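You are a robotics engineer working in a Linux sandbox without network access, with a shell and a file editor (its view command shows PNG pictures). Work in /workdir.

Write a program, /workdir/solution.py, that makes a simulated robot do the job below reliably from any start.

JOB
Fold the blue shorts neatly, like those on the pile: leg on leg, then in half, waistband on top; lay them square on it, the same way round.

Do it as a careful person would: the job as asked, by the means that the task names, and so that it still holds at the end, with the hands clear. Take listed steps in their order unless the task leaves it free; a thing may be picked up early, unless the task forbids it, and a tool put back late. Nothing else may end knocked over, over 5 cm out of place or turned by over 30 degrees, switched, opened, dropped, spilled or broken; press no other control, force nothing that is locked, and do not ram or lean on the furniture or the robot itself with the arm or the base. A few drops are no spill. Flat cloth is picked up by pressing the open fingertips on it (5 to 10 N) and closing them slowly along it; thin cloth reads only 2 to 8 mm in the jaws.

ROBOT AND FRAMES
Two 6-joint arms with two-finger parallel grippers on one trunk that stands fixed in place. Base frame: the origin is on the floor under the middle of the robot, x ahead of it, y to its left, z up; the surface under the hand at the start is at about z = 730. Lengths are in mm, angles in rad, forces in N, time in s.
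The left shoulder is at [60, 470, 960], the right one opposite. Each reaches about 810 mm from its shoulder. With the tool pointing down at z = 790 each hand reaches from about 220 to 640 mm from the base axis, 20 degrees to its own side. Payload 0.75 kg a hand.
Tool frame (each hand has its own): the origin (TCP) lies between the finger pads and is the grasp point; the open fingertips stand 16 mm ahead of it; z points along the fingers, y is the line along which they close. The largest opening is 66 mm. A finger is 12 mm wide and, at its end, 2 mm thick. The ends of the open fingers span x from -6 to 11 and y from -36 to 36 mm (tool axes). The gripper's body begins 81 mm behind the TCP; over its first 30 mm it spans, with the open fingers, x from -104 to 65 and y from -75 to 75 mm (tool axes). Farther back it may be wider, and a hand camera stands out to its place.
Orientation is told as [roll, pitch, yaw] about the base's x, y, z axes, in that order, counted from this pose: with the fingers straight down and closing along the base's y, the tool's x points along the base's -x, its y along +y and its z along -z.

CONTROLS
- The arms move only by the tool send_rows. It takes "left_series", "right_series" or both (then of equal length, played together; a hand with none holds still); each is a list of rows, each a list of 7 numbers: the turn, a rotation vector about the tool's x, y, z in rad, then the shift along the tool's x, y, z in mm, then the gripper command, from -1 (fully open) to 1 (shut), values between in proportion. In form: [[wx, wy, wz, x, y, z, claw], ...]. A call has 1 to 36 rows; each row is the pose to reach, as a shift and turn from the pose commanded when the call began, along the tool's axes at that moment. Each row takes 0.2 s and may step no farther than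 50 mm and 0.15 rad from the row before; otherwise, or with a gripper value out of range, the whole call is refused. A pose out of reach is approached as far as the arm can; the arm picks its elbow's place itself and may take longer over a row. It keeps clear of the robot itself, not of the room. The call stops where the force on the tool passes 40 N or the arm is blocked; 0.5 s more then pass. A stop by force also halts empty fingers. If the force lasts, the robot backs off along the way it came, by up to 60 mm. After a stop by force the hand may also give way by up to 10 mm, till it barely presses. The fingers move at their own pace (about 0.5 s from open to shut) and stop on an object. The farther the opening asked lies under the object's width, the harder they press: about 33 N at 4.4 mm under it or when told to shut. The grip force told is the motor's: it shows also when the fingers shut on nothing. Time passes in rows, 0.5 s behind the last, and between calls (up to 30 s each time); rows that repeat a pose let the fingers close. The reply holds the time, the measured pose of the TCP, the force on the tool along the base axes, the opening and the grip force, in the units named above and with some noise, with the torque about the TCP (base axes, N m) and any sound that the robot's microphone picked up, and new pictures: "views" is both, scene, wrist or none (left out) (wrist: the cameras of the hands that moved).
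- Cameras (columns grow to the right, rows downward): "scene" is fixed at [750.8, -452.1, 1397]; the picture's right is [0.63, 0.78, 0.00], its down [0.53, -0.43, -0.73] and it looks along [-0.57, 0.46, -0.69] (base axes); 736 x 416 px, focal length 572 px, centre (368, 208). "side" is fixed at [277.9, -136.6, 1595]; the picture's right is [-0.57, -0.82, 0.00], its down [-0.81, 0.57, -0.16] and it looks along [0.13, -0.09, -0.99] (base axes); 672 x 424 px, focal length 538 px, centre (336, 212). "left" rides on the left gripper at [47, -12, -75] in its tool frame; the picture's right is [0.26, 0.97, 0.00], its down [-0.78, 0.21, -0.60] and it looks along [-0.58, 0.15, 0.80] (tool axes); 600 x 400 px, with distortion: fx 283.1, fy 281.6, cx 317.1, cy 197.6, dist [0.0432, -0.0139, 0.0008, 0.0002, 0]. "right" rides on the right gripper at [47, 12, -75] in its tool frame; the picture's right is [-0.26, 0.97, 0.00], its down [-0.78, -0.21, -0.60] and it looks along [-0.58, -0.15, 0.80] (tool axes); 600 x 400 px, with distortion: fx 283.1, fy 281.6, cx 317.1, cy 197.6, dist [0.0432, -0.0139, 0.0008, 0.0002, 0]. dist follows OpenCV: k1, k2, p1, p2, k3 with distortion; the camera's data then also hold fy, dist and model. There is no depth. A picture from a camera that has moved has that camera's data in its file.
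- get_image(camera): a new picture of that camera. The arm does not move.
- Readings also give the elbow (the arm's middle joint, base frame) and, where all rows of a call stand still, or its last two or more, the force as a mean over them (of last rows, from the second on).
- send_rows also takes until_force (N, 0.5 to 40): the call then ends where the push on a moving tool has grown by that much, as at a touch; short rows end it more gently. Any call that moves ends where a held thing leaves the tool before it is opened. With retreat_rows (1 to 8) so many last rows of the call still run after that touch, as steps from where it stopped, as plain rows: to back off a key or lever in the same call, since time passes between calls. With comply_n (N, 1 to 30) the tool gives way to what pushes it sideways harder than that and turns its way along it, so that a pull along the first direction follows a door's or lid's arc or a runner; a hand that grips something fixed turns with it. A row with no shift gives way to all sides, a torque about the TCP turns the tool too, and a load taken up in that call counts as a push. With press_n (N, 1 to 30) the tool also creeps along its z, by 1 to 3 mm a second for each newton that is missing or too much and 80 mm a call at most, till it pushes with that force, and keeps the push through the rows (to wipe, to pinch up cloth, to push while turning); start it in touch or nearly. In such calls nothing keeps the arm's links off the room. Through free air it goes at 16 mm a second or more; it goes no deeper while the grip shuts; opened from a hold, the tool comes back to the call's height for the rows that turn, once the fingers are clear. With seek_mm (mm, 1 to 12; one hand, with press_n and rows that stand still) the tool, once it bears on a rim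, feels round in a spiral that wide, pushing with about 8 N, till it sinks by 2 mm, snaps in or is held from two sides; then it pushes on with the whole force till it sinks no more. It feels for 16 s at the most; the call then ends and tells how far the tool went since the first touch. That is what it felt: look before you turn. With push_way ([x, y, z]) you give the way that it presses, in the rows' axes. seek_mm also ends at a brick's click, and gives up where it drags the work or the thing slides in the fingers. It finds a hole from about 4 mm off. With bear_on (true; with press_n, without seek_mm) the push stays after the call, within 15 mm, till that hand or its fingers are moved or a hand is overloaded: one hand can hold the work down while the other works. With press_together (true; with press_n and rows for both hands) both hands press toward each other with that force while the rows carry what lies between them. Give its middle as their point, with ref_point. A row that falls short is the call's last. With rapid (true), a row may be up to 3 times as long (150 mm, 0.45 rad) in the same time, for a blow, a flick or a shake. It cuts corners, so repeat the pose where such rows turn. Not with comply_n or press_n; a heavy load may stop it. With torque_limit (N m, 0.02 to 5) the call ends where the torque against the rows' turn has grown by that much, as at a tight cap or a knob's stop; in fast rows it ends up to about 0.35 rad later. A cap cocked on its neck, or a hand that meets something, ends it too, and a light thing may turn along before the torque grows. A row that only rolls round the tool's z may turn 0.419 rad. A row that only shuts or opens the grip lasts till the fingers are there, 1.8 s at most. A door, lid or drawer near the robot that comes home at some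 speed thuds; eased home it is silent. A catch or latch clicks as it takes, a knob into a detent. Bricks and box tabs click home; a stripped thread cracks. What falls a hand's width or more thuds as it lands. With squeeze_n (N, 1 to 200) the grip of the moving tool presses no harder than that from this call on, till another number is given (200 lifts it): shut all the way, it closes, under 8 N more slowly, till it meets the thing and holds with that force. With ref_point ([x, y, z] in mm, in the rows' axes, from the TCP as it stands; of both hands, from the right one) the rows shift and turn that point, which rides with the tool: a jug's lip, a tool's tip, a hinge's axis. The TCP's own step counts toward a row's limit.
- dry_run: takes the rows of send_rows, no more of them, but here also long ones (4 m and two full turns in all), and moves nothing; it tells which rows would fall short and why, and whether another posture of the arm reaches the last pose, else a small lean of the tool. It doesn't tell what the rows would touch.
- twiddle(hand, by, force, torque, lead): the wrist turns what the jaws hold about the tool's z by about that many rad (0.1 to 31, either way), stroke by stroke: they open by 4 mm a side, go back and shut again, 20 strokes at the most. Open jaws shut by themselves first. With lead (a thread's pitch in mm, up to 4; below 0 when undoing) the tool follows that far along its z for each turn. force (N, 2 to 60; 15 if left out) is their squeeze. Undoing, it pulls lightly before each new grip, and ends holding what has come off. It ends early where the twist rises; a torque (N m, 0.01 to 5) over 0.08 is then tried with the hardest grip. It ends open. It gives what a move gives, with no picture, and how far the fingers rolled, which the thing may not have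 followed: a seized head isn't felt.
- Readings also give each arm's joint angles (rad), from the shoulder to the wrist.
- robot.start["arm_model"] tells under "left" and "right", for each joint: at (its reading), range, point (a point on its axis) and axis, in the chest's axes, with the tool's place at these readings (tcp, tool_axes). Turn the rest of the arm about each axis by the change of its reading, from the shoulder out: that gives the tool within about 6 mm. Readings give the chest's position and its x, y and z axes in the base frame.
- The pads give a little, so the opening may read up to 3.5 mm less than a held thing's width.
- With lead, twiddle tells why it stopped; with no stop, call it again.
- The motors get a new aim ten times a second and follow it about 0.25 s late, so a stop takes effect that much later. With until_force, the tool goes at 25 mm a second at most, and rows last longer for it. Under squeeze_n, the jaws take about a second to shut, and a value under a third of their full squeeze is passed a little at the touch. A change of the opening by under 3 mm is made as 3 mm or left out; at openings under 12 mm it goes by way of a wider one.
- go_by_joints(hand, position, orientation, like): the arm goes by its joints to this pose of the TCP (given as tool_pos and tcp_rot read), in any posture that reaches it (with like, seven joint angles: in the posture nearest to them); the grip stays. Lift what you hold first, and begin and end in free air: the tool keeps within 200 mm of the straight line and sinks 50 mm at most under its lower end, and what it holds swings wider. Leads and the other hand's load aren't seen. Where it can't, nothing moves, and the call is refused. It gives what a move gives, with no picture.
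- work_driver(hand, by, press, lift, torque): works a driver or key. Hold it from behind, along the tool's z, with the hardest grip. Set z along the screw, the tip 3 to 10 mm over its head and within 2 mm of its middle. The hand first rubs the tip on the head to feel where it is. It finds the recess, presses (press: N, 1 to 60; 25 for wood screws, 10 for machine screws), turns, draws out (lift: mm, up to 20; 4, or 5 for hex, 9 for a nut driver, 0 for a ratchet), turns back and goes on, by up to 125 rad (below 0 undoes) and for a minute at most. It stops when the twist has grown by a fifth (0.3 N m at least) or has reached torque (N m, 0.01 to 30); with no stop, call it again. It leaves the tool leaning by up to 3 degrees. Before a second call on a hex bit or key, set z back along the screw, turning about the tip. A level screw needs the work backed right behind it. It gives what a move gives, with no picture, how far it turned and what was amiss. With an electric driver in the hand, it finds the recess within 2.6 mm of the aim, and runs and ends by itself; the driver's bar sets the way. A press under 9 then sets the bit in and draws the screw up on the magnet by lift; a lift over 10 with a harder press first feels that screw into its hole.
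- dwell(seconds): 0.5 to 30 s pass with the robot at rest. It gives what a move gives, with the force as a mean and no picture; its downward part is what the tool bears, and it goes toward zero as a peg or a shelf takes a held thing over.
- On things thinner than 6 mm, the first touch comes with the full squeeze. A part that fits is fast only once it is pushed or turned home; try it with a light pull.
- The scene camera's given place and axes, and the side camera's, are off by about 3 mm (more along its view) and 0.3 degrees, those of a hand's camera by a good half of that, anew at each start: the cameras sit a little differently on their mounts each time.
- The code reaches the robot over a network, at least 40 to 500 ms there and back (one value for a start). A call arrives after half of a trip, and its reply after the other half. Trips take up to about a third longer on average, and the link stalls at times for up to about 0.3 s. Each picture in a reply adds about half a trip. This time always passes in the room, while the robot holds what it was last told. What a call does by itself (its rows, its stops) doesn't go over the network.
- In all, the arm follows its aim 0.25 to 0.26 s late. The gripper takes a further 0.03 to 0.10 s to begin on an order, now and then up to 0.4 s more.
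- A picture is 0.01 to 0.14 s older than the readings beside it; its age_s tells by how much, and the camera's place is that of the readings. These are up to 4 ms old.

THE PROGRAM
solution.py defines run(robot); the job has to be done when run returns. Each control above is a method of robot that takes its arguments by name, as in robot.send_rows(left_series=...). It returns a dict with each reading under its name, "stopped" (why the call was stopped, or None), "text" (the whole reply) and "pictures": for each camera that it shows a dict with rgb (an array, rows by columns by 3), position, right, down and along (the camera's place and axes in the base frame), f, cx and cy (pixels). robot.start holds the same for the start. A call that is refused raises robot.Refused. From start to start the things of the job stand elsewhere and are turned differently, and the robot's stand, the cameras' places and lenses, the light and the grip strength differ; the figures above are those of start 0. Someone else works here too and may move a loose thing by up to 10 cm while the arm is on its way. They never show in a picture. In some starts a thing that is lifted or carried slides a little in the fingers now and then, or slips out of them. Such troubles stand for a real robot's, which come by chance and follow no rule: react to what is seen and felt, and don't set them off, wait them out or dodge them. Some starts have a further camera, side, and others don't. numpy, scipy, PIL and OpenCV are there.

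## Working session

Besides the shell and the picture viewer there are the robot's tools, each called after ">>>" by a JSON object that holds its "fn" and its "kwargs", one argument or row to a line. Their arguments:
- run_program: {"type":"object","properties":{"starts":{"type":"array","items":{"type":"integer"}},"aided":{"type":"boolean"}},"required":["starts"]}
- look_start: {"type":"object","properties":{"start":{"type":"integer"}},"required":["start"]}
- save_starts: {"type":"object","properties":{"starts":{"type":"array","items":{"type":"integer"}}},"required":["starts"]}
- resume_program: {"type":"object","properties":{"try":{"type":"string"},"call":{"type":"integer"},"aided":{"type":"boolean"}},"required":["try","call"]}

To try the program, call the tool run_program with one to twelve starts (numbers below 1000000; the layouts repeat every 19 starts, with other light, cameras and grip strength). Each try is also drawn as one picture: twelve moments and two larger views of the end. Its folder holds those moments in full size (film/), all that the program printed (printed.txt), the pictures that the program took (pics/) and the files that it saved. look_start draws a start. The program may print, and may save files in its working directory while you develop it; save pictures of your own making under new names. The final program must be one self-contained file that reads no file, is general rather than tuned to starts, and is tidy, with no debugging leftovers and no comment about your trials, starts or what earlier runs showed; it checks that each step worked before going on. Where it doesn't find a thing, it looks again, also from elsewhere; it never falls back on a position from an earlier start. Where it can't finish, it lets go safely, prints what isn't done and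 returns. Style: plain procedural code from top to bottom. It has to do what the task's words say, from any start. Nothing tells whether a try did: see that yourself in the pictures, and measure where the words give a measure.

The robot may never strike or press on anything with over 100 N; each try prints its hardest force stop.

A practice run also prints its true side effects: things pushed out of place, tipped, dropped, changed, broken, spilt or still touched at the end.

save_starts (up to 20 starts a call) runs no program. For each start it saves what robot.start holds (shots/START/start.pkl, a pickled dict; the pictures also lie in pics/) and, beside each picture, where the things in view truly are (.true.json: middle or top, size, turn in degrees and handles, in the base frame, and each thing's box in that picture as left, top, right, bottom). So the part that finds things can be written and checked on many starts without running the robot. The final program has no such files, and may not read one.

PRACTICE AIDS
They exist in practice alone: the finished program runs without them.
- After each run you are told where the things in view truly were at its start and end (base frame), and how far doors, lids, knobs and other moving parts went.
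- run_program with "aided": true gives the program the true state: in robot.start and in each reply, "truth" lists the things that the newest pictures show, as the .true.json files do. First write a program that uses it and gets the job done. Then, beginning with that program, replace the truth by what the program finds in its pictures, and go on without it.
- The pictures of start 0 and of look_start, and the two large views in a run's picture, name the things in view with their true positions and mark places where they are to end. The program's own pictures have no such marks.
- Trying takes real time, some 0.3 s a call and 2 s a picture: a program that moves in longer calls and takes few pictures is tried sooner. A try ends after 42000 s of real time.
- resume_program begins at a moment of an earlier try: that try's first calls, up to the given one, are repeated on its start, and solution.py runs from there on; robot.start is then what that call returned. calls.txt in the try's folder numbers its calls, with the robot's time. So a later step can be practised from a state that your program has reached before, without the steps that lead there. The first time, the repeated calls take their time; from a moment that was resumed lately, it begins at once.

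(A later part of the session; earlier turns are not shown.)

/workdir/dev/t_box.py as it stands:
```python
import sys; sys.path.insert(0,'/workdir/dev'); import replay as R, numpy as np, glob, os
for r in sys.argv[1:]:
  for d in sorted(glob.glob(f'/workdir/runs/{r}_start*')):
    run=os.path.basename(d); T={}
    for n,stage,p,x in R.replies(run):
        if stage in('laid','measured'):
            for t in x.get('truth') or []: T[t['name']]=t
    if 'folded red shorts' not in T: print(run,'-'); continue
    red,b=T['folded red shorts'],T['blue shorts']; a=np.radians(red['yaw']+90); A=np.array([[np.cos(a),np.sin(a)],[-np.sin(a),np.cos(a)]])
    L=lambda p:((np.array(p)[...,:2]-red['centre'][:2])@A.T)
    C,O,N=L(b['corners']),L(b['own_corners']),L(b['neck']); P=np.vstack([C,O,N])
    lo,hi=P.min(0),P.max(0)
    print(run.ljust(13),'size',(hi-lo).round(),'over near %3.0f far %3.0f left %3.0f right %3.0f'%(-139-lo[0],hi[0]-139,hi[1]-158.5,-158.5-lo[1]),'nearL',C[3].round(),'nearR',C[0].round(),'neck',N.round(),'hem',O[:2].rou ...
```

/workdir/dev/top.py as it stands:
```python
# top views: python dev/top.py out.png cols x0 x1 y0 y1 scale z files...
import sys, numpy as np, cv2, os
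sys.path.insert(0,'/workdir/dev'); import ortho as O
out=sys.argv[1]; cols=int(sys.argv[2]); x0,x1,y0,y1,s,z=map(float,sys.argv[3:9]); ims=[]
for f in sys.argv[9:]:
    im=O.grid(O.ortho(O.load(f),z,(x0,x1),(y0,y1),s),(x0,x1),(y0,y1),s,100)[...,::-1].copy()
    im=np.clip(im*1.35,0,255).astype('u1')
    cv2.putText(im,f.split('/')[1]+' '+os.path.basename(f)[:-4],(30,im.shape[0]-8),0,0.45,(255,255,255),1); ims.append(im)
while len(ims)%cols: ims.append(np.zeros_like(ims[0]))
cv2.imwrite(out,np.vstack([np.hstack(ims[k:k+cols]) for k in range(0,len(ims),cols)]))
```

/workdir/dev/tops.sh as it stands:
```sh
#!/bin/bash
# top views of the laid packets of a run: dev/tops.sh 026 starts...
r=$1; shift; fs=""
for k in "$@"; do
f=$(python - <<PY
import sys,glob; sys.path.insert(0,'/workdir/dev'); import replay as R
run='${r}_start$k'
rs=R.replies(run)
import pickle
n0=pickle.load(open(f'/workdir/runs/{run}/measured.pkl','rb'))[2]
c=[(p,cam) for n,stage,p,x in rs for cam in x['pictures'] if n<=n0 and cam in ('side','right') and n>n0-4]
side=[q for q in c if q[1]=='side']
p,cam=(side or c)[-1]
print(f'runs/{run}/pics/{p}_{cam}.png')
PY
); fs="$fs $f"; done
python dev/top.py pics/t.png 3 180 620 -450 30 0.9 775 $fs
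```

>>> {"fn": "run_program", "kwargs": {
  "starts": [214,220,210,192,196,203,212,213,215,217,224,225],
  "aided": true
}}

```text
start 214: the program ran to its end; ended at 74 s after 30 calls; force stops 0; side effects: none; picture: runs/042_start214/film.png
truly, at the start (base frame, mm): blue shorts middle [446.0, 57.0, 733.0], its own corners (two of the hem, then the upper outer ends) [[210.0, 375.0, 737.0], [207.0, -259.0, 736.0], [686.0, -143.0, 737.0], [688.0, 250.0, 741.0]], the middle of its top edge [688.0, 56.0, 732.0], 100% lying open; folded red shorts middle [383.0, -555.0, 754.0], turned -91.0 degrees; folded grey shorts middle [375.0, -555.0, 738.0], turned -93.0 degrees
truly, at the end (base frame, mm): blue shorts middle [567.0, -37.0, 733.0], its own corners (two of the hem, then the upper outer ends) [[244.0, -250.0, 732.0], [857.0, -295.0, 732.0], [774.0, 191.0, 736.0], [393.0, 211.0, 739.0]], the middle of its top edge [578.0, 202.0, 732.0], 99% lying open; short hedge middle [355.0, 545.0, 746.0], turned -92.0 degrees; folded red shorts middle [383.0, -555.0, 754.0], turned -91.0 degrees; short hedge middle [407.0, 540.0, 746.0], turned -93.0 degrees; folded grey shorts middle [375.0, -555.0, 738.0], turned -93.0 degrees
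The shorts don't lie neatly folded on the pile: a move ended early (out of reach)

start 220: the program ran to its end; ended at 231 s after 104 calls; force stops 0; side effects: none; picture: runs/042_start220/film.png
truly, at the start (base frame, mm): blue shorts middle [428.0, -10.0, 733.0], its own corners (two of the hem, then the upper outer ends) [[190.0, 307.0, 736.0], [190.0, -327.0, 736.0], [670.0, -208.0, 737.0], [669.0, 185.0, 740.0]], the middle of its top edge [670.0, -10.0, 732.0], 100% lying open
truly, at the end (base frame, mm): blue shorts middle [426.0, -501.0, 771.0], its own corners (two of the hem, then the upper outer ends) [[514.0, -651.0, 763.0], [522.0, -667.0, 773.0], [584.0, -544.0, 766.0], [585.0, -528.0, 785.0]], the middle of its top edge [561.0, -348.0, 765.0], 31% lying open; folded red shorts middle [441.0, -518.0, 754.0], turned -83.0 degrees; folded grey shorts middle [434.0, -522.0, 738.0], turned -85.0 degrees; short hedge middle [355.0, 545.0, 746.0], turned -92.0 degrees; short hedge middle [407.0, 540.0, 746.0], turned -93.0 degrees; short hedge middle [459.0, 550.0, 746.0], turned -88.0 degrees

start 210: the program ran to its end; ended at 221 s after 92 calls; force stops 0; side effects: none; picture: runs/042_start210/film.png
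truly, at the start (base frame, mm): blue shorts middle [420.0, 82.0, 733.0], its own corners (two of the hem, then the upper outer ends) [[181.0, 398.0, 737.0], [183.0, -236.0, 736.0], [662.0, -115.0, 737.0], [660.0, 278.0, 741.0]], the middle of its top edge [662.0, 83.0, 732.0], 100% lying open; folded red shorts middle [361.0, -463.0, 754.0], turned -93.0 degrees
truly, at the end (base frame, mm): blue shorts middle [336.0, -450.0, 771.0], its own corners (two of the hem, then the upper outer ends) [[360.0, -632.0, 752.0], [386.0, -629.0, 762.0], [487.0, -517.0, 765.0], [484.0, -527.0, 782.0]], the middle of its top edge [510.0, -335.0, 779.0], 32% lying open; folded red shorts middle [360.0, -466.0, 754.0], turned -92.0 degrees; folded grey shorts middle [350.0, -474.0, 738.0], turned -94.0 degrees; short hedge middle [357.0, 590.0, 746.0], turned -93.0 degrees; short hedge middle [305.0, 595.0, 746.0], turned -92.0 degrees
The shorts don't lie neatly folded on the pile: their length is 30 mm off the pile's

start 192: the program ran to its end; ended at 248 s after 93 calls; force stops 0; side effects: none; picture: runs/042_start192/film.png
truly, at the start (base frame, mm): blue shorts middle [428.0, -110.0, 733.0], its own corners (two of the hem, then the upper outer ends) [[190.0, 207.0, 736.0], [190.0, -427.0, 736.0], [670.0, -308.0, 737.0], [669.0, 85.0, 740.0]], the middle of its top edge [670.0, -110.0, 732.0], 100% lying open
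truly, at the end (base frame, mm): blue shorts middle [373.0, -609.0, 772.0], its own corners (two of the hem, then the upper outer ends) [[434.0, -787.0, 764.0], [462.0, -784.0, 763.0], [506.0, -671.0, 764.0], [515.0, -667.0, 781.0]], the middle of its top edge [516.0, -482.0, 766.0], 31% lying open; short hedge middle [355.0, 445.0, 746.0], turned -92.0 degrees; short hedge middle [407.0, 440.0, 746.0], turned -93.0 degrees; short hedge middle [459.0, 450.0, 746.0], turned -88.0 degrees; folded red shorts middle [386.0, -644.0, 754.0], turned -91.0 degrees; short hedge middle [511.0, 442.0, 746.0], turned -88.0 degrees; folded grey shorts middle [376.0, -655.0, 738.0], turned -92.0 degrees; short hedge middle [563.0, 452.0, 746.0], turned -91.0 degrees

start 196: the program ran to its end; ended at 211 s after 93 calls; force stops 0; side effects: none; picture: runs/042_start196/film.png
truly, at the start (base frame, mm): blue shorts middle [428.0, -60.0, 733.0], its own corners (two of the hem, then the upper outer ends) [[190.0, 257.0, 736.0], [190.0, -377.0, 736.0], [670.0, -258.0, 737.0], [669.0, 135.0, 740.0]], the middle of its top edge [670.0, -60.0, 732.0], 100% lying open; folded red shorts middle [362.0, -573.0, 754.0], turned -90.0 degrees; folded grey shorts middle [354.0, -574.0, 738.0], turned -93.0 degrees
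truly, at the end (base frame, mm): blue shorts middle [332.0, -553.0, 771.0], its own corners (two of the hem, then the upper outer ends) [[399.0, -730.0, 764.0], [414.0, -732.0, 775.0], [467.0, -615.0, 764.0], [471.0, -611.0, 785.0]], the middle of its top edge [475.0, -427.0, 768.0], 30% lying open; folded red shorts middle [343.0, -584.0, 754.0], turned -92.0 degrees; folded grey shorts middle [333.0, -591.0, 738.0], turned -94.0 degrees

start 203: the program ran to its end; ended at 189 s after 92 calls; force stops 0; side effects: none; picture: runs/042_start203/film.png
truly, at the start (base frame, mm): blue shorts middle [428.0, -110.0, 733.0], its own corners (two of the hem, then the upper outer ends) [[190.0, 207.0, 736.0], [190.0, -427.0, 736.0], [670.0, -308.0, 737.0], [669.0, 85.0, 740.0]], the middle of its top edge [670.0, -110.0, 732.0], 100% lying open; short hedge middle [407.0, 440.0, 746.0], turned -93.0 degrees; short hedge middle [355.0, 445.0, 746.0], turned -92.0 degrees; short hedge middle [459.0, 450.0, 746.0], turned -88.0 degrees; short hedge middle [511.0, 442.0, 746.0], turned -88.0 degrees
truly, at the end (base frame, mm): blue shorts middle [392.0, -603.0, 771.0], its own corners (two of the hem, then the upper outer ends) [[412.0, -779.0, 764.0], [436.0, -790.0, 759.0], [518.0, -695.0, 765.0], [531.0, -679.0, 783.0]], the middle of its top edge [559.0, -506.0, 764.0], 31% lying open; short hedge middle [355.0, 445.0, 746.0], turned -92.0 degrees; short hedge middle [407.0, 440.0, 746.0], turned -93.0 degrees; folded red shorts middle [392.0, -626.0, 754.0], turned -101.0 degrees; short hedge middle [459.0, 450.0, 746.0], turned -88.0 degrees; folded grey shorts middle [385.0, -626.0, 738.0], turned -102.0 degrees; short hedge middle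 [511.0, 442.0, 746.0], turned -88.0 degrees; short hedge middle [563.0, 452.0, 746.0], turned -91.0 degrees; short hedge middle [615.0, 445.0, 746.0], turned -88.0 degrees

start 212: the program ran to its end; ended at 225 s after 100 calls; force stops 0; side effects: none; picture: runs/042_start212/film.png
truly, at the start (base frame, mm): blue shorts middle [428.0, -60.0, 733.0], its own corners (two of the hem, then the upper outer ends) [[190.0, 257.0, 736.0], [190.0, -377.0, 736.0], [670.0, -258.0, 737.0], [669.0, 135.0, 740.0]], the middle of its top edge [670.0, -60.0, 732.0], 100% lying open; folded red shorts middle [404.0, -567.0, 754.0], turned -91.0 degrees; folded grey shorts middle [396.0, -566.0, 738.0], turned -94.0 degrees
truly, at the end (base frame, mm): blue shorts middle [398.0, -551.0, 772.0], its own corners (two of the hem, then the upper outer ends) [[462.0, -698.0, 763.0], [472.0, -731.0, 753.0], [538.0, -627.0, 761.0], [546.0, -606.0, 778.0]], the middle of its top edge [549.0, -431.0, 760.0], 31% lying open; folded red shorts middle [397.0, -568.0, 754.0], turned -90.0 degrees; short hedge middle [355.0, 495.0, 746.0], turned -92.0 degrees; short hedge middle [407.0, 490.0, 746.0], turned -93.0 degrees; folded grey shorts middle [388.0, -579.0, 738.0], turned -93.0 degrees; short hedge middle [459.0, 500.0, 746.0], turned -88.0 degrees; short hedge middle [511.0, 492.0, 746.0], turned -88.0 degrees; short hedge middle [563.0, 502.0, 746.0], turned -91.0 degrees

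start 213: the program ran to its end; ended at 265 s after 103 calls; force stops 1, the hardest at 46 N; side effects: none; picture: runs/042_start213/film.png
truly, at the start (base frame, mm): blue shorts middle [428.0, 40.0, 733.0], its own corners (two of the hem, then the upper outer ends) [[190.0, 357.0, 736.0], [190.0, -277.0, 736.0], [670.0, -158.0, 737.0], [669.0, 235.0, 740.0]], the middle of its top edge [670.0, 40.0, 732.0], 100% lying open
truly, at the end (base frame, mm): blue shorts middle [377.0, -398.0, 769.0], its own corners (two of the hem, then the upper outer ends) [[416.0, -620.0, 771.0], [448.0, -283.0, 731.0], [537.0, -412.0, 741.0], [497.0, -505.0, 774.0]], the middle of its top edge [488.0, -308.0, 778.0], 35% lying open; folded red shorts middle [367.0, -491.0, 754.0], turned -88.0 degrees; folded grey shorts middle [358.0, -496.0, 738.0], turned -90.0 degrees; short hedge middle [355.0, 595.0, 746.0], turned -92.0 degrees; short hedge middle [407.0, 590.0, 746.0], turned -93.0 degrees; short hedge middle [459.0, 600.0, 746.0], turned -88.0 degrees; short hedge middle [511.0, 592.0, 746.0], turned -88.0 degrees
Pushing the pile was cut short: a move ended early (stopped in row 3 (right hand): the force on the tool passed its limit at 46 N (the readings are from after the stop); the commanded pose is now the measured one)
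The shorts don't lie neatly folded on the pile: their left edge is 29 mm off the pile's

start 215: the program ran to its end; ended at 215 s after 101 calls; force stops 1, the hardest at 41 N; side effects: none; picture: runs/042_start215/film.png
truly, at the start (base frame, mm): blue shorts middle [428.0, -60.0, 733.0], its own corners (two of the hem, then the upper outer ends) [[190.0, 257.0, 736.0], [190.0, -377.0, 736.0], [670.0, -258.0, 737.0], [669.0, 135.0, 740.0]], the middle of its top edge [670.0, -60.0, 732.0], 100% lying open
truly, at the end (base frame, mm): blue shorts middle [351.0, -556.0, 771.0], its own corners (two of the hem, then the upper outer ends) [[416.0, -717.0, 763.0], [441.0, -722.0, 775.0], [501.0, -610.0, 763.0], [498.0, -613.0, 783.0]], the middle of its top edge [497.0, -418.0, 771.0], 31% lying open; folded red shorts middle [358.0, -575.0, 754.0], turned -91.0 degrees; folded grey shorts middle [348.0, -586.0, 738.0], turned -92.0 degrees
Pushing the pile was cut short: a move ended early (stopped in row 3 (right hand): the force on the tool passed its limit at 41 N (the readings are from after the stop); the commanded pose is now the measured one)

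start 217: the program ran to its end; ended at 223 s after 96 calls; force stops 0; side effects: none; picture: runs/042_start217/film.png
truly, at the start (base frame, mm): blue shorts middle [428.0, -10.0, 733.0], its own corners (two of the hem, then the upper outer ends) [[190.0, 307.0, 736.0], [190.0, -327.0, 736.0], [670.0, -208.0, 737.0], [669.0, 185.0, 740.0]], the middle of its top edge [670.0, -10.0, 732.0], 100% lying open; folded red shorts middle [382.0, -509.0, 754.0], turned -86.0 degrees; folded grey shorts middle [375.0, -509.0, 738.0], turned -89.0 degrees
truly, at the end (base frame, mm): blue shorts middle [361.0, -496.0, 772.0], its own corners (two of the hem, then the upper outer ends) [[417.0, -667.0, 762.0], [459.0, -657.0, 758.0], [518.0, -540.0, 766.0], [516.0, -533.0, 781.0]], the middle of its top edge [500.0, -346.0, 772.0], 32% lying open; folded red shorts middle [375.0, -511.0, 754.0], turned -85.0 degrees; folded grey shorts middle [368.0, -519.0, 738.0], turned -87.0 degrees; short hedge middle [355.0, 545.0, 746.0], turned -92.0 degrees; short hedge middle [407.0, 540.0, 746.0], turned -93.0 degrees; short hedge middle [459.0, 550.0, 746.0], turned -88.0 degrees; short hedge middle [511.0, 542.0, 746.0], turned -88.0 degrees

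start 224: the program ran to its end; ended at 222 s after 101 calls; force stops 0; side effects: none; picture: runs/042_start224/film.png
truly, at the start (base frame, mm): blue shorts middle [428.0, -110.0, 733.0], its own corners (two of the hem, then the upper outer ends) [[190.0, 207.0, 736.0], [190.0, -427.0, 736.0], [670.0, -308.0, 737.0], [669.0, 85.0, 740.0]], the middle of its top edge [670.0, -110.0, 732.0], 100% lying open
truly, at the end (base frame, mm): blue shorts middle [392.0, -632.0, 771.0], its own corners (two of the hem, then the upper outer ends) [[466.0, -790.0, 762.0], [476.0, -800.0, 776.0], [535.0, -695.0, 763.0], [536.0, -690.0, 780.0]], the middle of its top edge [542.0, -500.0, 768.0], 31% lying open; short hedge middle [355.0, 445.0, 746.0], turned -92.0 degrees; short hedge middle [407.0, 440.0, 746.0], turned -93.0 degrees; folded red shorts middle [394.0, -657.0, 754.0], turned -90.0 degrees; short hedge middle [459.0, 450.0, 746.0], turned -88.0 degrees; folded grey shorts middle [385.0, -669.0, 738.0], turned -92.0 degrees; short hedge middle [511.0, 442.0, 746.0], turned -88.0 degrees; short hedge middle [563.0, 452.0, 746.0], turned -91.0 degrees; short hedge middle [615.0, 445.0, 746.0], turned -88.0 degrees

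start 225: the program ran to its end; ended at 223 s after 93 calls; force stops 0; side effects: none; picture: runs/042_start225/film.png
truly, at the start (base frame, mm): blue shorts middle [428.0, -110.0, 733.0], its own corners (two of the hem, then the upper outer ends) [[190.0, 207.0, 736.0], [190.0, -427.0, 736.0], [670.0, -308.0, 737.0], [669.0, 85.0, 740.0]], the middle of its top edge [670.0, -110.0, 732.0], 100% lying open; folded red shorts middle [431.0, -660.0, 754.0], turned -87.0 degrees; folded grey shorts middle [423.0, -661.0, 738.0], turned -90.0 degrees
truly, at the end (base frame, mm): blue shorts middle [421.0, -647.0, 772.0], its own corners (two of the hem, then the upper outer ends) [[491.0, -800.0, 763.0], [501.0, -811.0, 774.0], [575.0, -711.0, 764.0], [569.0, -702.0, 783.0]], the middle of its top edge [569.0, -516.0, 773.0], 30% lying open; short hedge middle [355.0, 445.0, 746.0], turned -92.0 degrees; short hedge middle [407.0, 440.0, 746.0], turned -93.0 degrees; short hedge middle [459.0, 450.0, 746.0], turned -88.0 degrees; folded red shorts middle [427.0, -664.0, 754.0], turned -86.0 degrees; short hedge middle [511.0, 442.0, 746.0], turned -88.0 degrees; folded grey shorts middle [420.0, -669.0, 738.0], turned -88.0 degrees; short hedge middle [563.0, 452.0, 746.0], turned -91.0 degrees; short hedge middle [615.0, 445.0, 746.0], turned -88.0 degrees
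```

```bash
cd /workdir; dev/tops.sh 042 220 210 192 196 203 212 213 215 217 224 225; python dev/t_box.py 042; python dev/t_rel.py 042; for k in 214 220 210 192 196 203 212 213 215 217 224 225; do echo "== $k"; grep -E "^(OVER|PRINT|TIPS|SEEN BACK|LEFTB)" runs/042_start$k/log.txt | cut -c1-170 | sed 's/\(LEFTBEHIND [^ ]*\).*/\1/'; done
```

```text
042_start192  size [271. 312.] over near   2 far -10 left  12 right -16 nearL [-114.  170.] nearR [-141. -101.] neck [127. 164.] hem [[50.0, -142.0], [78.0, -139.0]] waist [[120.0, -25.0], [129.0, -21.0]] top 800.0 mid [-14.  35.]
042_start196  size [266. 307.] over near  -2 far -10 left   3 right -13 nearL [-123.  157.] nearR [-137. -104.] neck [126. 162.] hem [[61.0, -144.0], [76.0, -145.0]] waist [[125.0, -27.0], [129.0, -23.0]] top 796.0 mid [-12.  31.]
042_start203  size [275. 307.] over near -10 far   8 left  -4 right  -6 nearL [-118.  153.] nearR [-129. -113.] neck [141. 150.] hem [[49.0, -146.0], [74.0, -153.0]] waist [[137.0, -44.0], [147.0, -26.0]] top 794.0 mid [-4. 23.]
042_start210  size [301. 325.] over near  17 far   6 left   0 right   7 nearL [-123.  159.] nearR [-156. -126.] neck [145. 136.] hem [[6.0, -166.0], [32.0, -162.0]] waist [[129.0, -47.0], [126.0, -57.0]] top 794.0 mid [-25.  15.]
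042_start212  size [278. 312.] over near -15 far  15 left -10 right   4 nearL [-114.  149.] nearR [-124. -109.] neck [152. 137.] hem [[65.0, -130.0], [75.0, -163.0]] waist [[141.0, -59.0], [149.0, -38.0]] top 795.0 mid [ 1. 17.]
042_start213  size [317. 375.] over near   5 far  34 left  86 right -28 nearL [-122.  171.] nearR [-144.  -91.] neck [127. 179.] hem [[44.0, -131.0], [88.0, 205.0]] waist [[173.0, 73.0], [129.0, -19.0]] top 798.0 mid [13. 93.]
042_start214 -
042_start215  size [277. 305.] over near  -6 far   5 left   1 right -13 nearL [136. 159.] nearR [-133.  139.] neck [136. 159.] hem [[60.0, -141.0], [86.0, -146.0]] waist [[144.0, -32.0], [141.0, -36.0]] top 793.0 mid [-7. 19.]
042_start217  size [279. 313.] over near   0 far   1 left  -5 right   1 nearL [139. 153.] nearR [-126.  147.] neck [139. 153.] hem [[28.0, -159.0], [71.0, -153.0]] waist [[140.0, -41.0], [139.0, -34.0]] top 795.0 mid [-13.  16.]
042_start220  size [278. 313.] over near  -2 far   3 left  -4 right  -1 nearL [141. 155.] nearR [-137.  142.] neck [140. 154.] hem [[56.0, -141.0], [62.0, -158.0]] waist [[139.0, -43.0], [142.0, -27.0]] top 795.0 mid [-13.  19.]
042_start224  size [274. 304.] over near -13 far   9 left   2 right -16 nearL [148. 157.] nearR [-111.  161.] neck [148. 157.] hem [[72.0, -133.0], [82.0, -143.0]] waist [[141.0, -38.0], [142.0, -33.0]] top 792.0 mid [-2. 25.]
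042_start225  size [287. 305.] over near  -4 far  13 left  -6 right  -7 nearL [152. 138.] nearR [-122.  153.] neck [152. 138.] hem [[54.0, -140.0], [64.0, -152.0]] waist [[144.0, -57.0], [139.0, -48.0]] top 794.0 mid [-5. 17.]
042_start192 w 3.7 7.8 z 779.0 779.0 Fz 1.7 2.7 sweep [-8. 54.] [-11. -55.] hem [-10.   2.] waist [-8.  0.] neck [5. 1.] over [0, -6, 8, -15]
042_start196 w 5.2 7.0 z 777.0 780.0 Fz 3.0 3.7 sweep [-16.  54.] [-10. -55.] hem [-8.  2.] waist [-9.  1.] neck [2. 1.] over [4, -9, 3, -8]
042_start203 w 3.5 7.8 z 780.0 777.0 Fz 2.7 4.0 sweep [-14.  53.] [ -5. -49.] hem [-3.  1.] waist [-4.  0.] neck [0. 0.] over [-5, 6, 1, -6]
042_start210 w 4.5 4.2 z 776.0 782.0 Fz 3.3 5.6 sweep [-14.  53.] [ -6. -51.] hem [-12.   3.] waist [-10.   2.] neck [1. 2.] over [18, 12, -4, 7]
042_start212 w 3.6 6.3 z 780.0 779.0 Fz 4.6 2.3 sweep [-18.  57.] [ -5. -53.] hem [0. 0.] waist [-2. -2.] neck [ 1. -2.] over [-8, 7, -11, -6]
042_start213 w 3.5 2.4 z 778.0 778.0 Fz 1.6 1.7 sweep [-16.  52.] [  0. -53.] hem [-8.  2.] waist [-4. -2.] neck [3. 0.] over [4, 14, 29, -23]
042_start215 w 3.4 6.8 z 779.0 779.0 Fz 3.1 4.4 sweep [-14.  53.] [ -8. -52.] hem [-2.  1.] waist [-4.  1.] neck [0. 0.] over [1, 3, -5, -14]
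042_start217 w 4.1 6.9 z 779.0 780.0 Fz 1.6 5.3 sweep [-15.  52.] [ -7. -56.] hem [0. 0.] waist [-1.  0.] neck [1. 0.] over [7, 2, -7, 7]
042_start220 w 3.6 6.8 z 777.0 779.0 Fz 1.7 2.1 sweep [-13.  54.] [  0. -53.] hem [-2.  0.] waist [-2.  1.] neck [1. 1.] over [-5, 8, -7, -7]
042_start224 w 3.5 7.4 z 779.0 779.0 Fz 4.6 3.1 sweep [-14.  50.] [ -8. -50.] hem [0. 2.] waist [-5.  0.] neck [0. 0.] over [-6, 11, -4, -15]
042_start225 w 3.2 6.2 z 778.0 779.0 Fz 1.6 4.2 sweep [-12.  51.] [-11. -51.] hem [ 0. -0.] waist [-2. -0.] neck [ 0. -2.] over [-6, 11, -6, 0]
== 214
PRINT The shorts don't lie neatly folded on the pile: a move ended early (out of reach)
== 220
SEEN BACK [231.  286.6   0. ] corners [[-2.0, -317.0], [-1.0, -316.0], [469.0, -195.0], [475.0, -193.0]]
LEFTBEHIND -0.24
TIPS {'left': array([228.1, -44.6]), 'right': array([ 243.6, -237.5])} [3.8, 7.0]
OVER [('near', -5), ('far', 8), ('left', -7), ('right', -7)]
OVER [('near', -7), ('far', 10), ('left', -5), ('right', 2)]
== 210
SEEN BACK [239.9 279.8   1.3] corners [[-4.0, -315.0], [-1.0, -307.0], [463.0, -184.0], [474.0, -183.0]]
LEFTBEHIND -0.52
TIPS {'left': array([234.2, -43.6]), 'right': array([ 242.8, -236.1])} [4.5, 4.2]
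OVER [('near', 18), ('far', 12), ('left', -4), ('right', 7)]
PRINT The shorts don't lie neatly folded on the pile: their length is 30 mm off the pile's
== 192
SEEN BACK [234.  284.5   0.6] corners [[1.0, -319.0], [3.0, -317.0], [462.0, -188.0], [477.0, -184.0]]
LEFTBEHIND -0.25
TIPS {'left': array([233.6, -47.3]), 'right': array([ 243.5, -239.7])} [4.1, 7.8]
OVER [('near', 0), ('far', -6), ('left', 8), ('right', -15)]
== 196
SEEN BACK [240.9 282.9  -1. ] corners [[-11.0, -312.0], [-6.0, -317.0], [459.0, -195.0], [470.0, -194.0]]
LEFTBEHIND -0.81
TIPS {'left': array([230.8, -45.4]), 'right': array([ 241.4, -238.4])} [5.8, 7.1]
OVER [('near', 4), ('far', -9), ('left', 3), ('right', -8)]
== 203
SEEN BACK [221.2 268.6   3.2] corners [[6.0, -312.0], [9.0, -321.0], [474.0, -203.0], [481.0, -200.0]]
LEFTBEHIND -0.4
TIPS {'left': array([235.8, -46.4]), 'right': array([ 245.8, -236.9])} [4.0, 7.8]
OVER [('near', -5), ('far', 6), ('left', 1), ('right', -6)]
== 212
SEEN BACK [232.7 279.5   2.5] corners [[-5.0, -300.0], [2.0, -319.0], [468.0, -204.0], [482.0, -195.0]]
LEFTBEHIND -0.38
TIPS {'left': array([235.1, -47.8]), 'right': array([ 240.6, -239.7])} [3.6, 6.6]
OVER [('near', -8), ('far', 7), ('left', -11), ('right', -6)]
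OVER [('near', -12), ('far', 9), ('left', -7), ('right', 2)]
== 213
SEEN BACK [232.4 293.    0.7] corners [[-0.0, -322.0], [2.0, -322.0], [464.0, -192.0], [474.0, -188.0]]
PRINT Pushing the pile was cut short: a move ended early (stopped in row 3 (right hand): the force on the tool passed its limit at 46 N (the readings are from after the s
LEFTBEHIND -0.76
TIPS {'left': array([233.4, -45.8]), 'right': array([ 240. , -237.7])} [3.5, 5.9]
OVER [('near', 4), ('far', 14), ('left', 29), ('right', -23)]
PRINT The shorts don't lie neatly folded on the pile: their left edge is 29 mm off the pile's
== 215
SEEN BACK [236.6 281.9   0.4] corners [[0.0, -317.0], [0.0, -312.0], [462.0, -183.0], [475.0, -184.0]]
PRINT Pushing the pile was cut short: a move ended early (stopped in row 3 (right hand): the force on the tool passed its limit at 41 N (the readings are from after the s
LEFTBEHIND -0.42
TIPS {'left': array([231.8, -43.9]), 'right': array([ 242.7, -230.9])} [3.8, 6.8]
OVER [('near', 1), ('far', 3), ('left', -5), ('right', -14)]
OVER [('near', -1), ('far', 3), ('left', 0), ('right', -3)]
== 217
SEEN BACK [233.4 279.1   0.9] corners [[-2.0, -314.0], [1.0, -319.0], [466.0, -193.0], [473.0, -190.0]]
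LEFTBEHIND -0.6
TIPS {'left': array([234.6, -45. ]), 'right': array([ 241.6, -232.5])} [3.9, 7.1]
OVER [('near', 7), ('far', 2), ('left', -7), ('right', 7)]
== 224
SEEN BACK [237.5 284.6   0.1] corners [[-3.0, -309.0], [5.0, -318.0], [471.0, -192.0], [478.0, -190.0]]
LEFTBEHIND -1.0
TIPS {'left': array([232.2, -52. ]), 'right': array([ 238.7, -243.4])} [3.5, 7.4]
OVER [('near', -6), ('far', 11), ('left', -4), ('right', -15)]
OVER [('near', -9), ('far', 11), ('left', 3), ('right', -9)]
== 225
SEEN BACK [233.  279.6   2.1] corners [[-8.0, -300.0], [0.0, -318.0], [466.0, -196.0], [474.0, -190.0]]
LEFTBEHIND -0.47
TIPS {'left': array([232.3, -49. ]), 'right': array([ 242.7, -239.3])} [3.2, 6.2]
OVER [('near', -6), ('far', 11), ('left', -6), ('right', 0)]
```

View /workdir/pics/t.png

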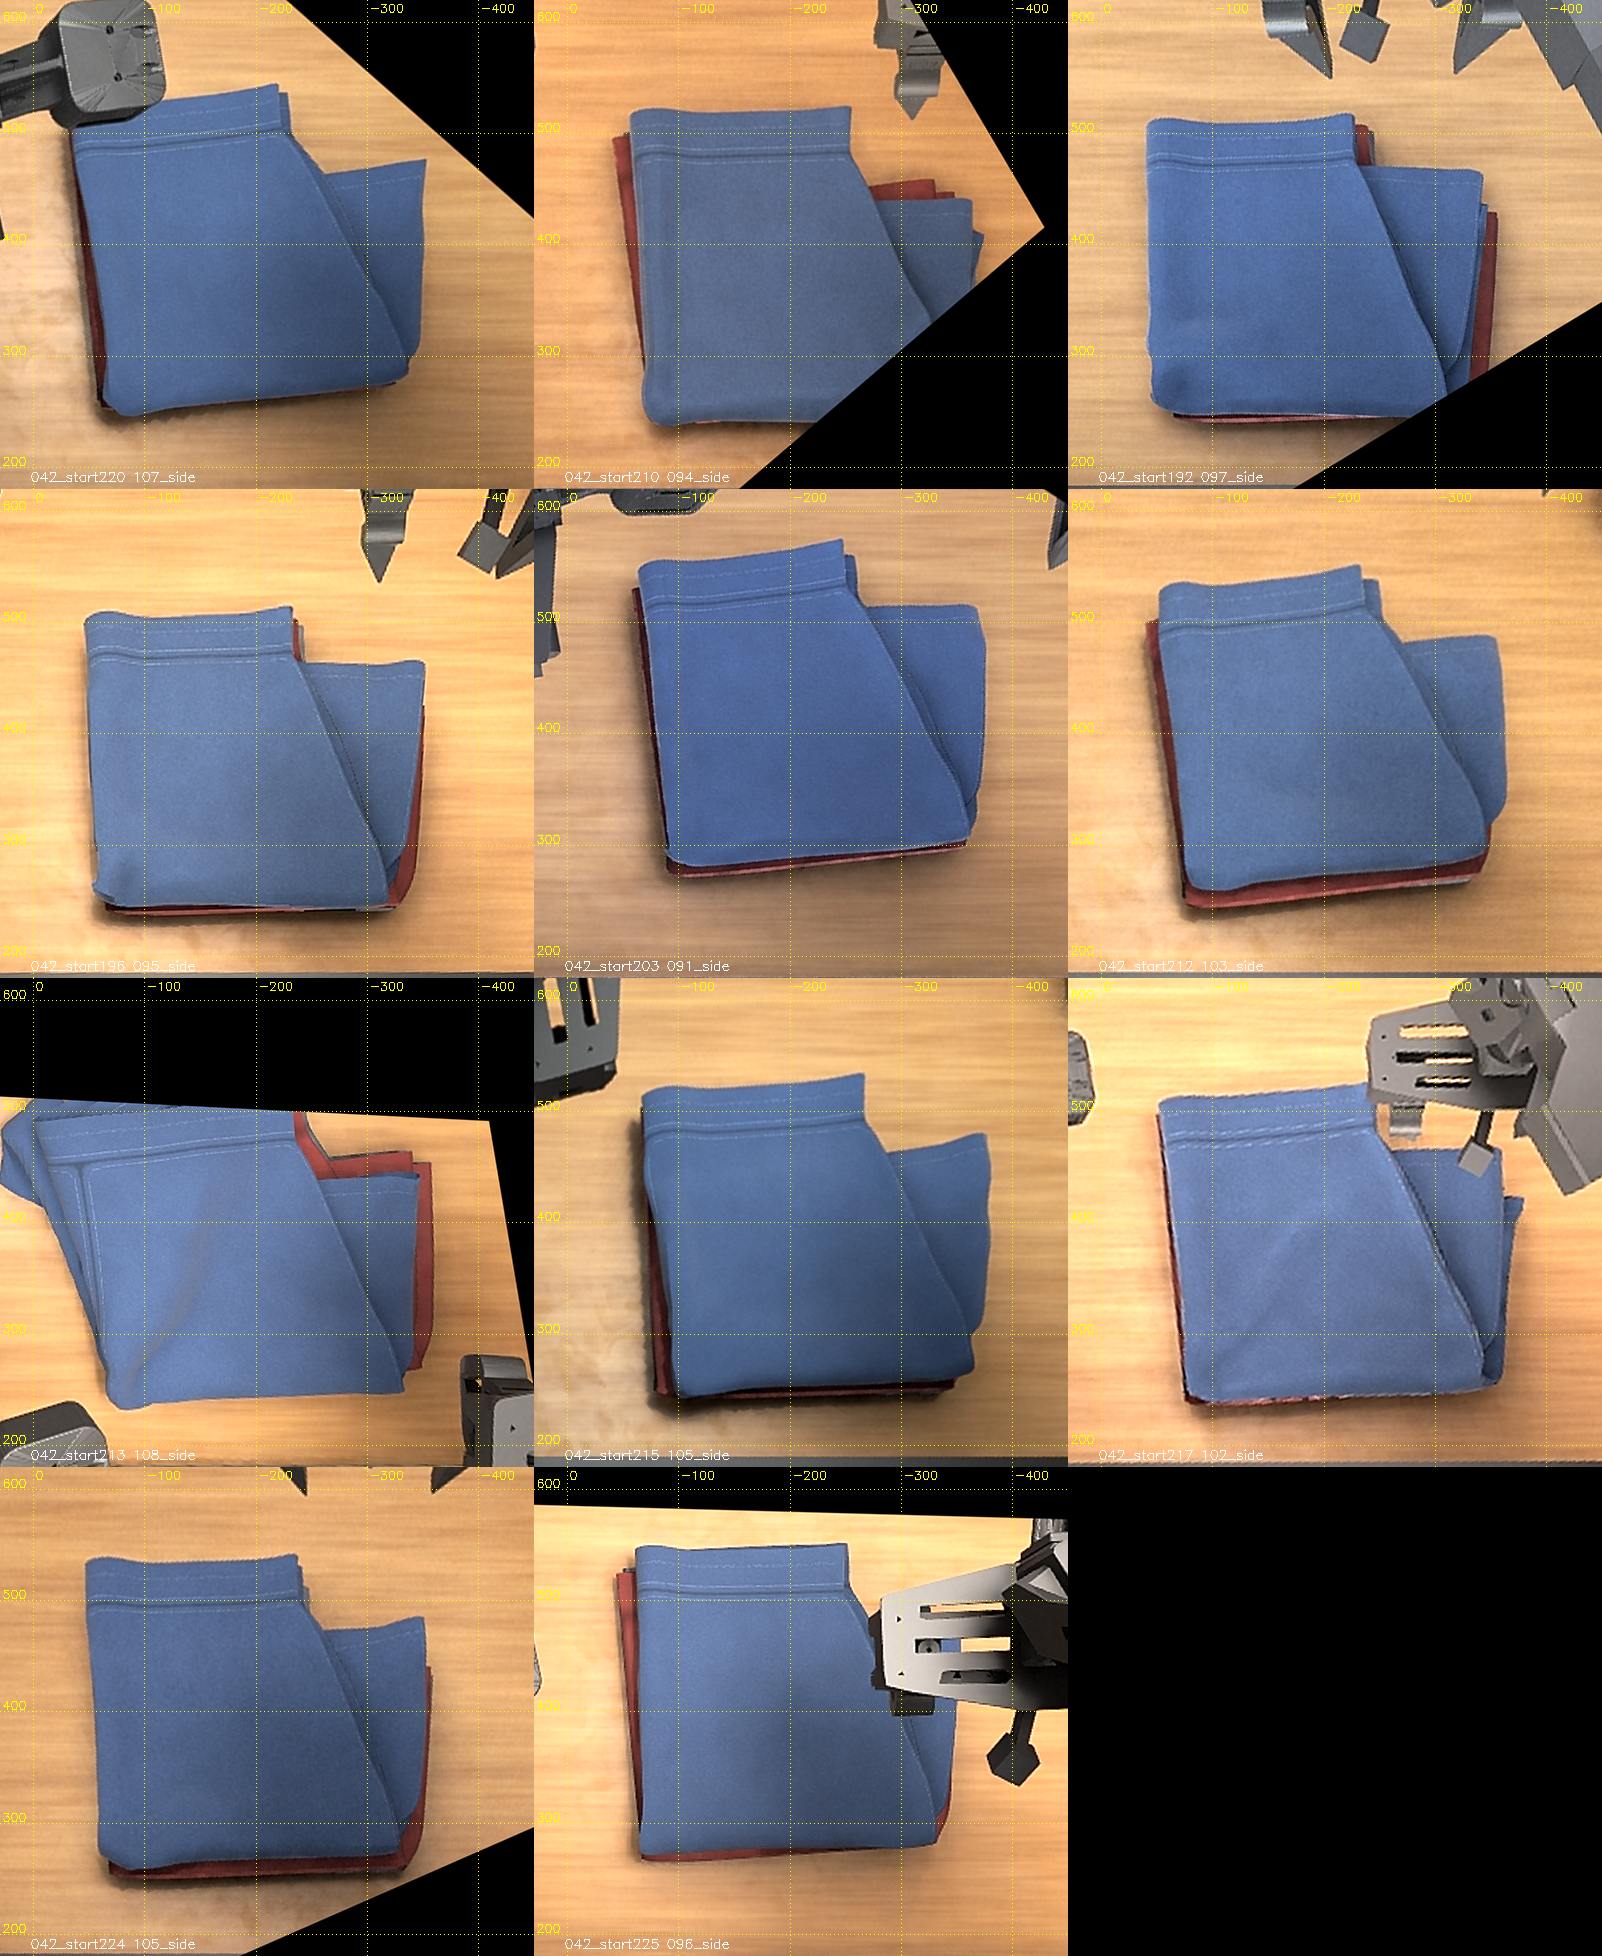

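```bash
cd /workdir; ls; ls fin; cp fin/a.py fin/a_042.py; cp fin/b.py fin/b_042.py; wc -l fin/*.py; ls runs | tail -15
```

```text
dev
fin
pics
runs
shots
solution.py
start0
a.py
a_025.py
a_027.py
a_035.py
a_039.py
a_040.py
b.py
b_025.py
b_027.py
b_035.py
b_039.py
b_040.py
log.py
mock.py
noside.py
queue.json
res.py
v0.py
v1.py
x1.py
x2.py
x3.py
x4.py
   704 fin/a.py
   684 fin/a_025.py
   684 fin/a_027.py
   690 fin/a_035.py
   699 fin/a_039.py
   702 fin/a_040.py
   704 fin/a_042.py
   372 fin/b.py
   336 fin/b_025.py
   329 fin/b_027.py
   359 fin/b_035.py
   369 fin/b_039.py
   372 fin/b_040.py
   372 fin/b_042.py
    79 fin/log.py
    54 fin/mock.py
    14 fin/noside.py
    16 fin/res.py
     1 fin/v0.py
     1 fin/v1.py
     4 fin/x1.py
     2 fin/x2.py
    10 fin/x3.py
    13 fin/x4.py
  7570 total
040_start223
040_start226
041_start214
042_start192
042_start196
042_start203
042_start210
042_start212
042_start213
042_start214
042_start215
042_start217
042_start220
042_start224
042_start225
```

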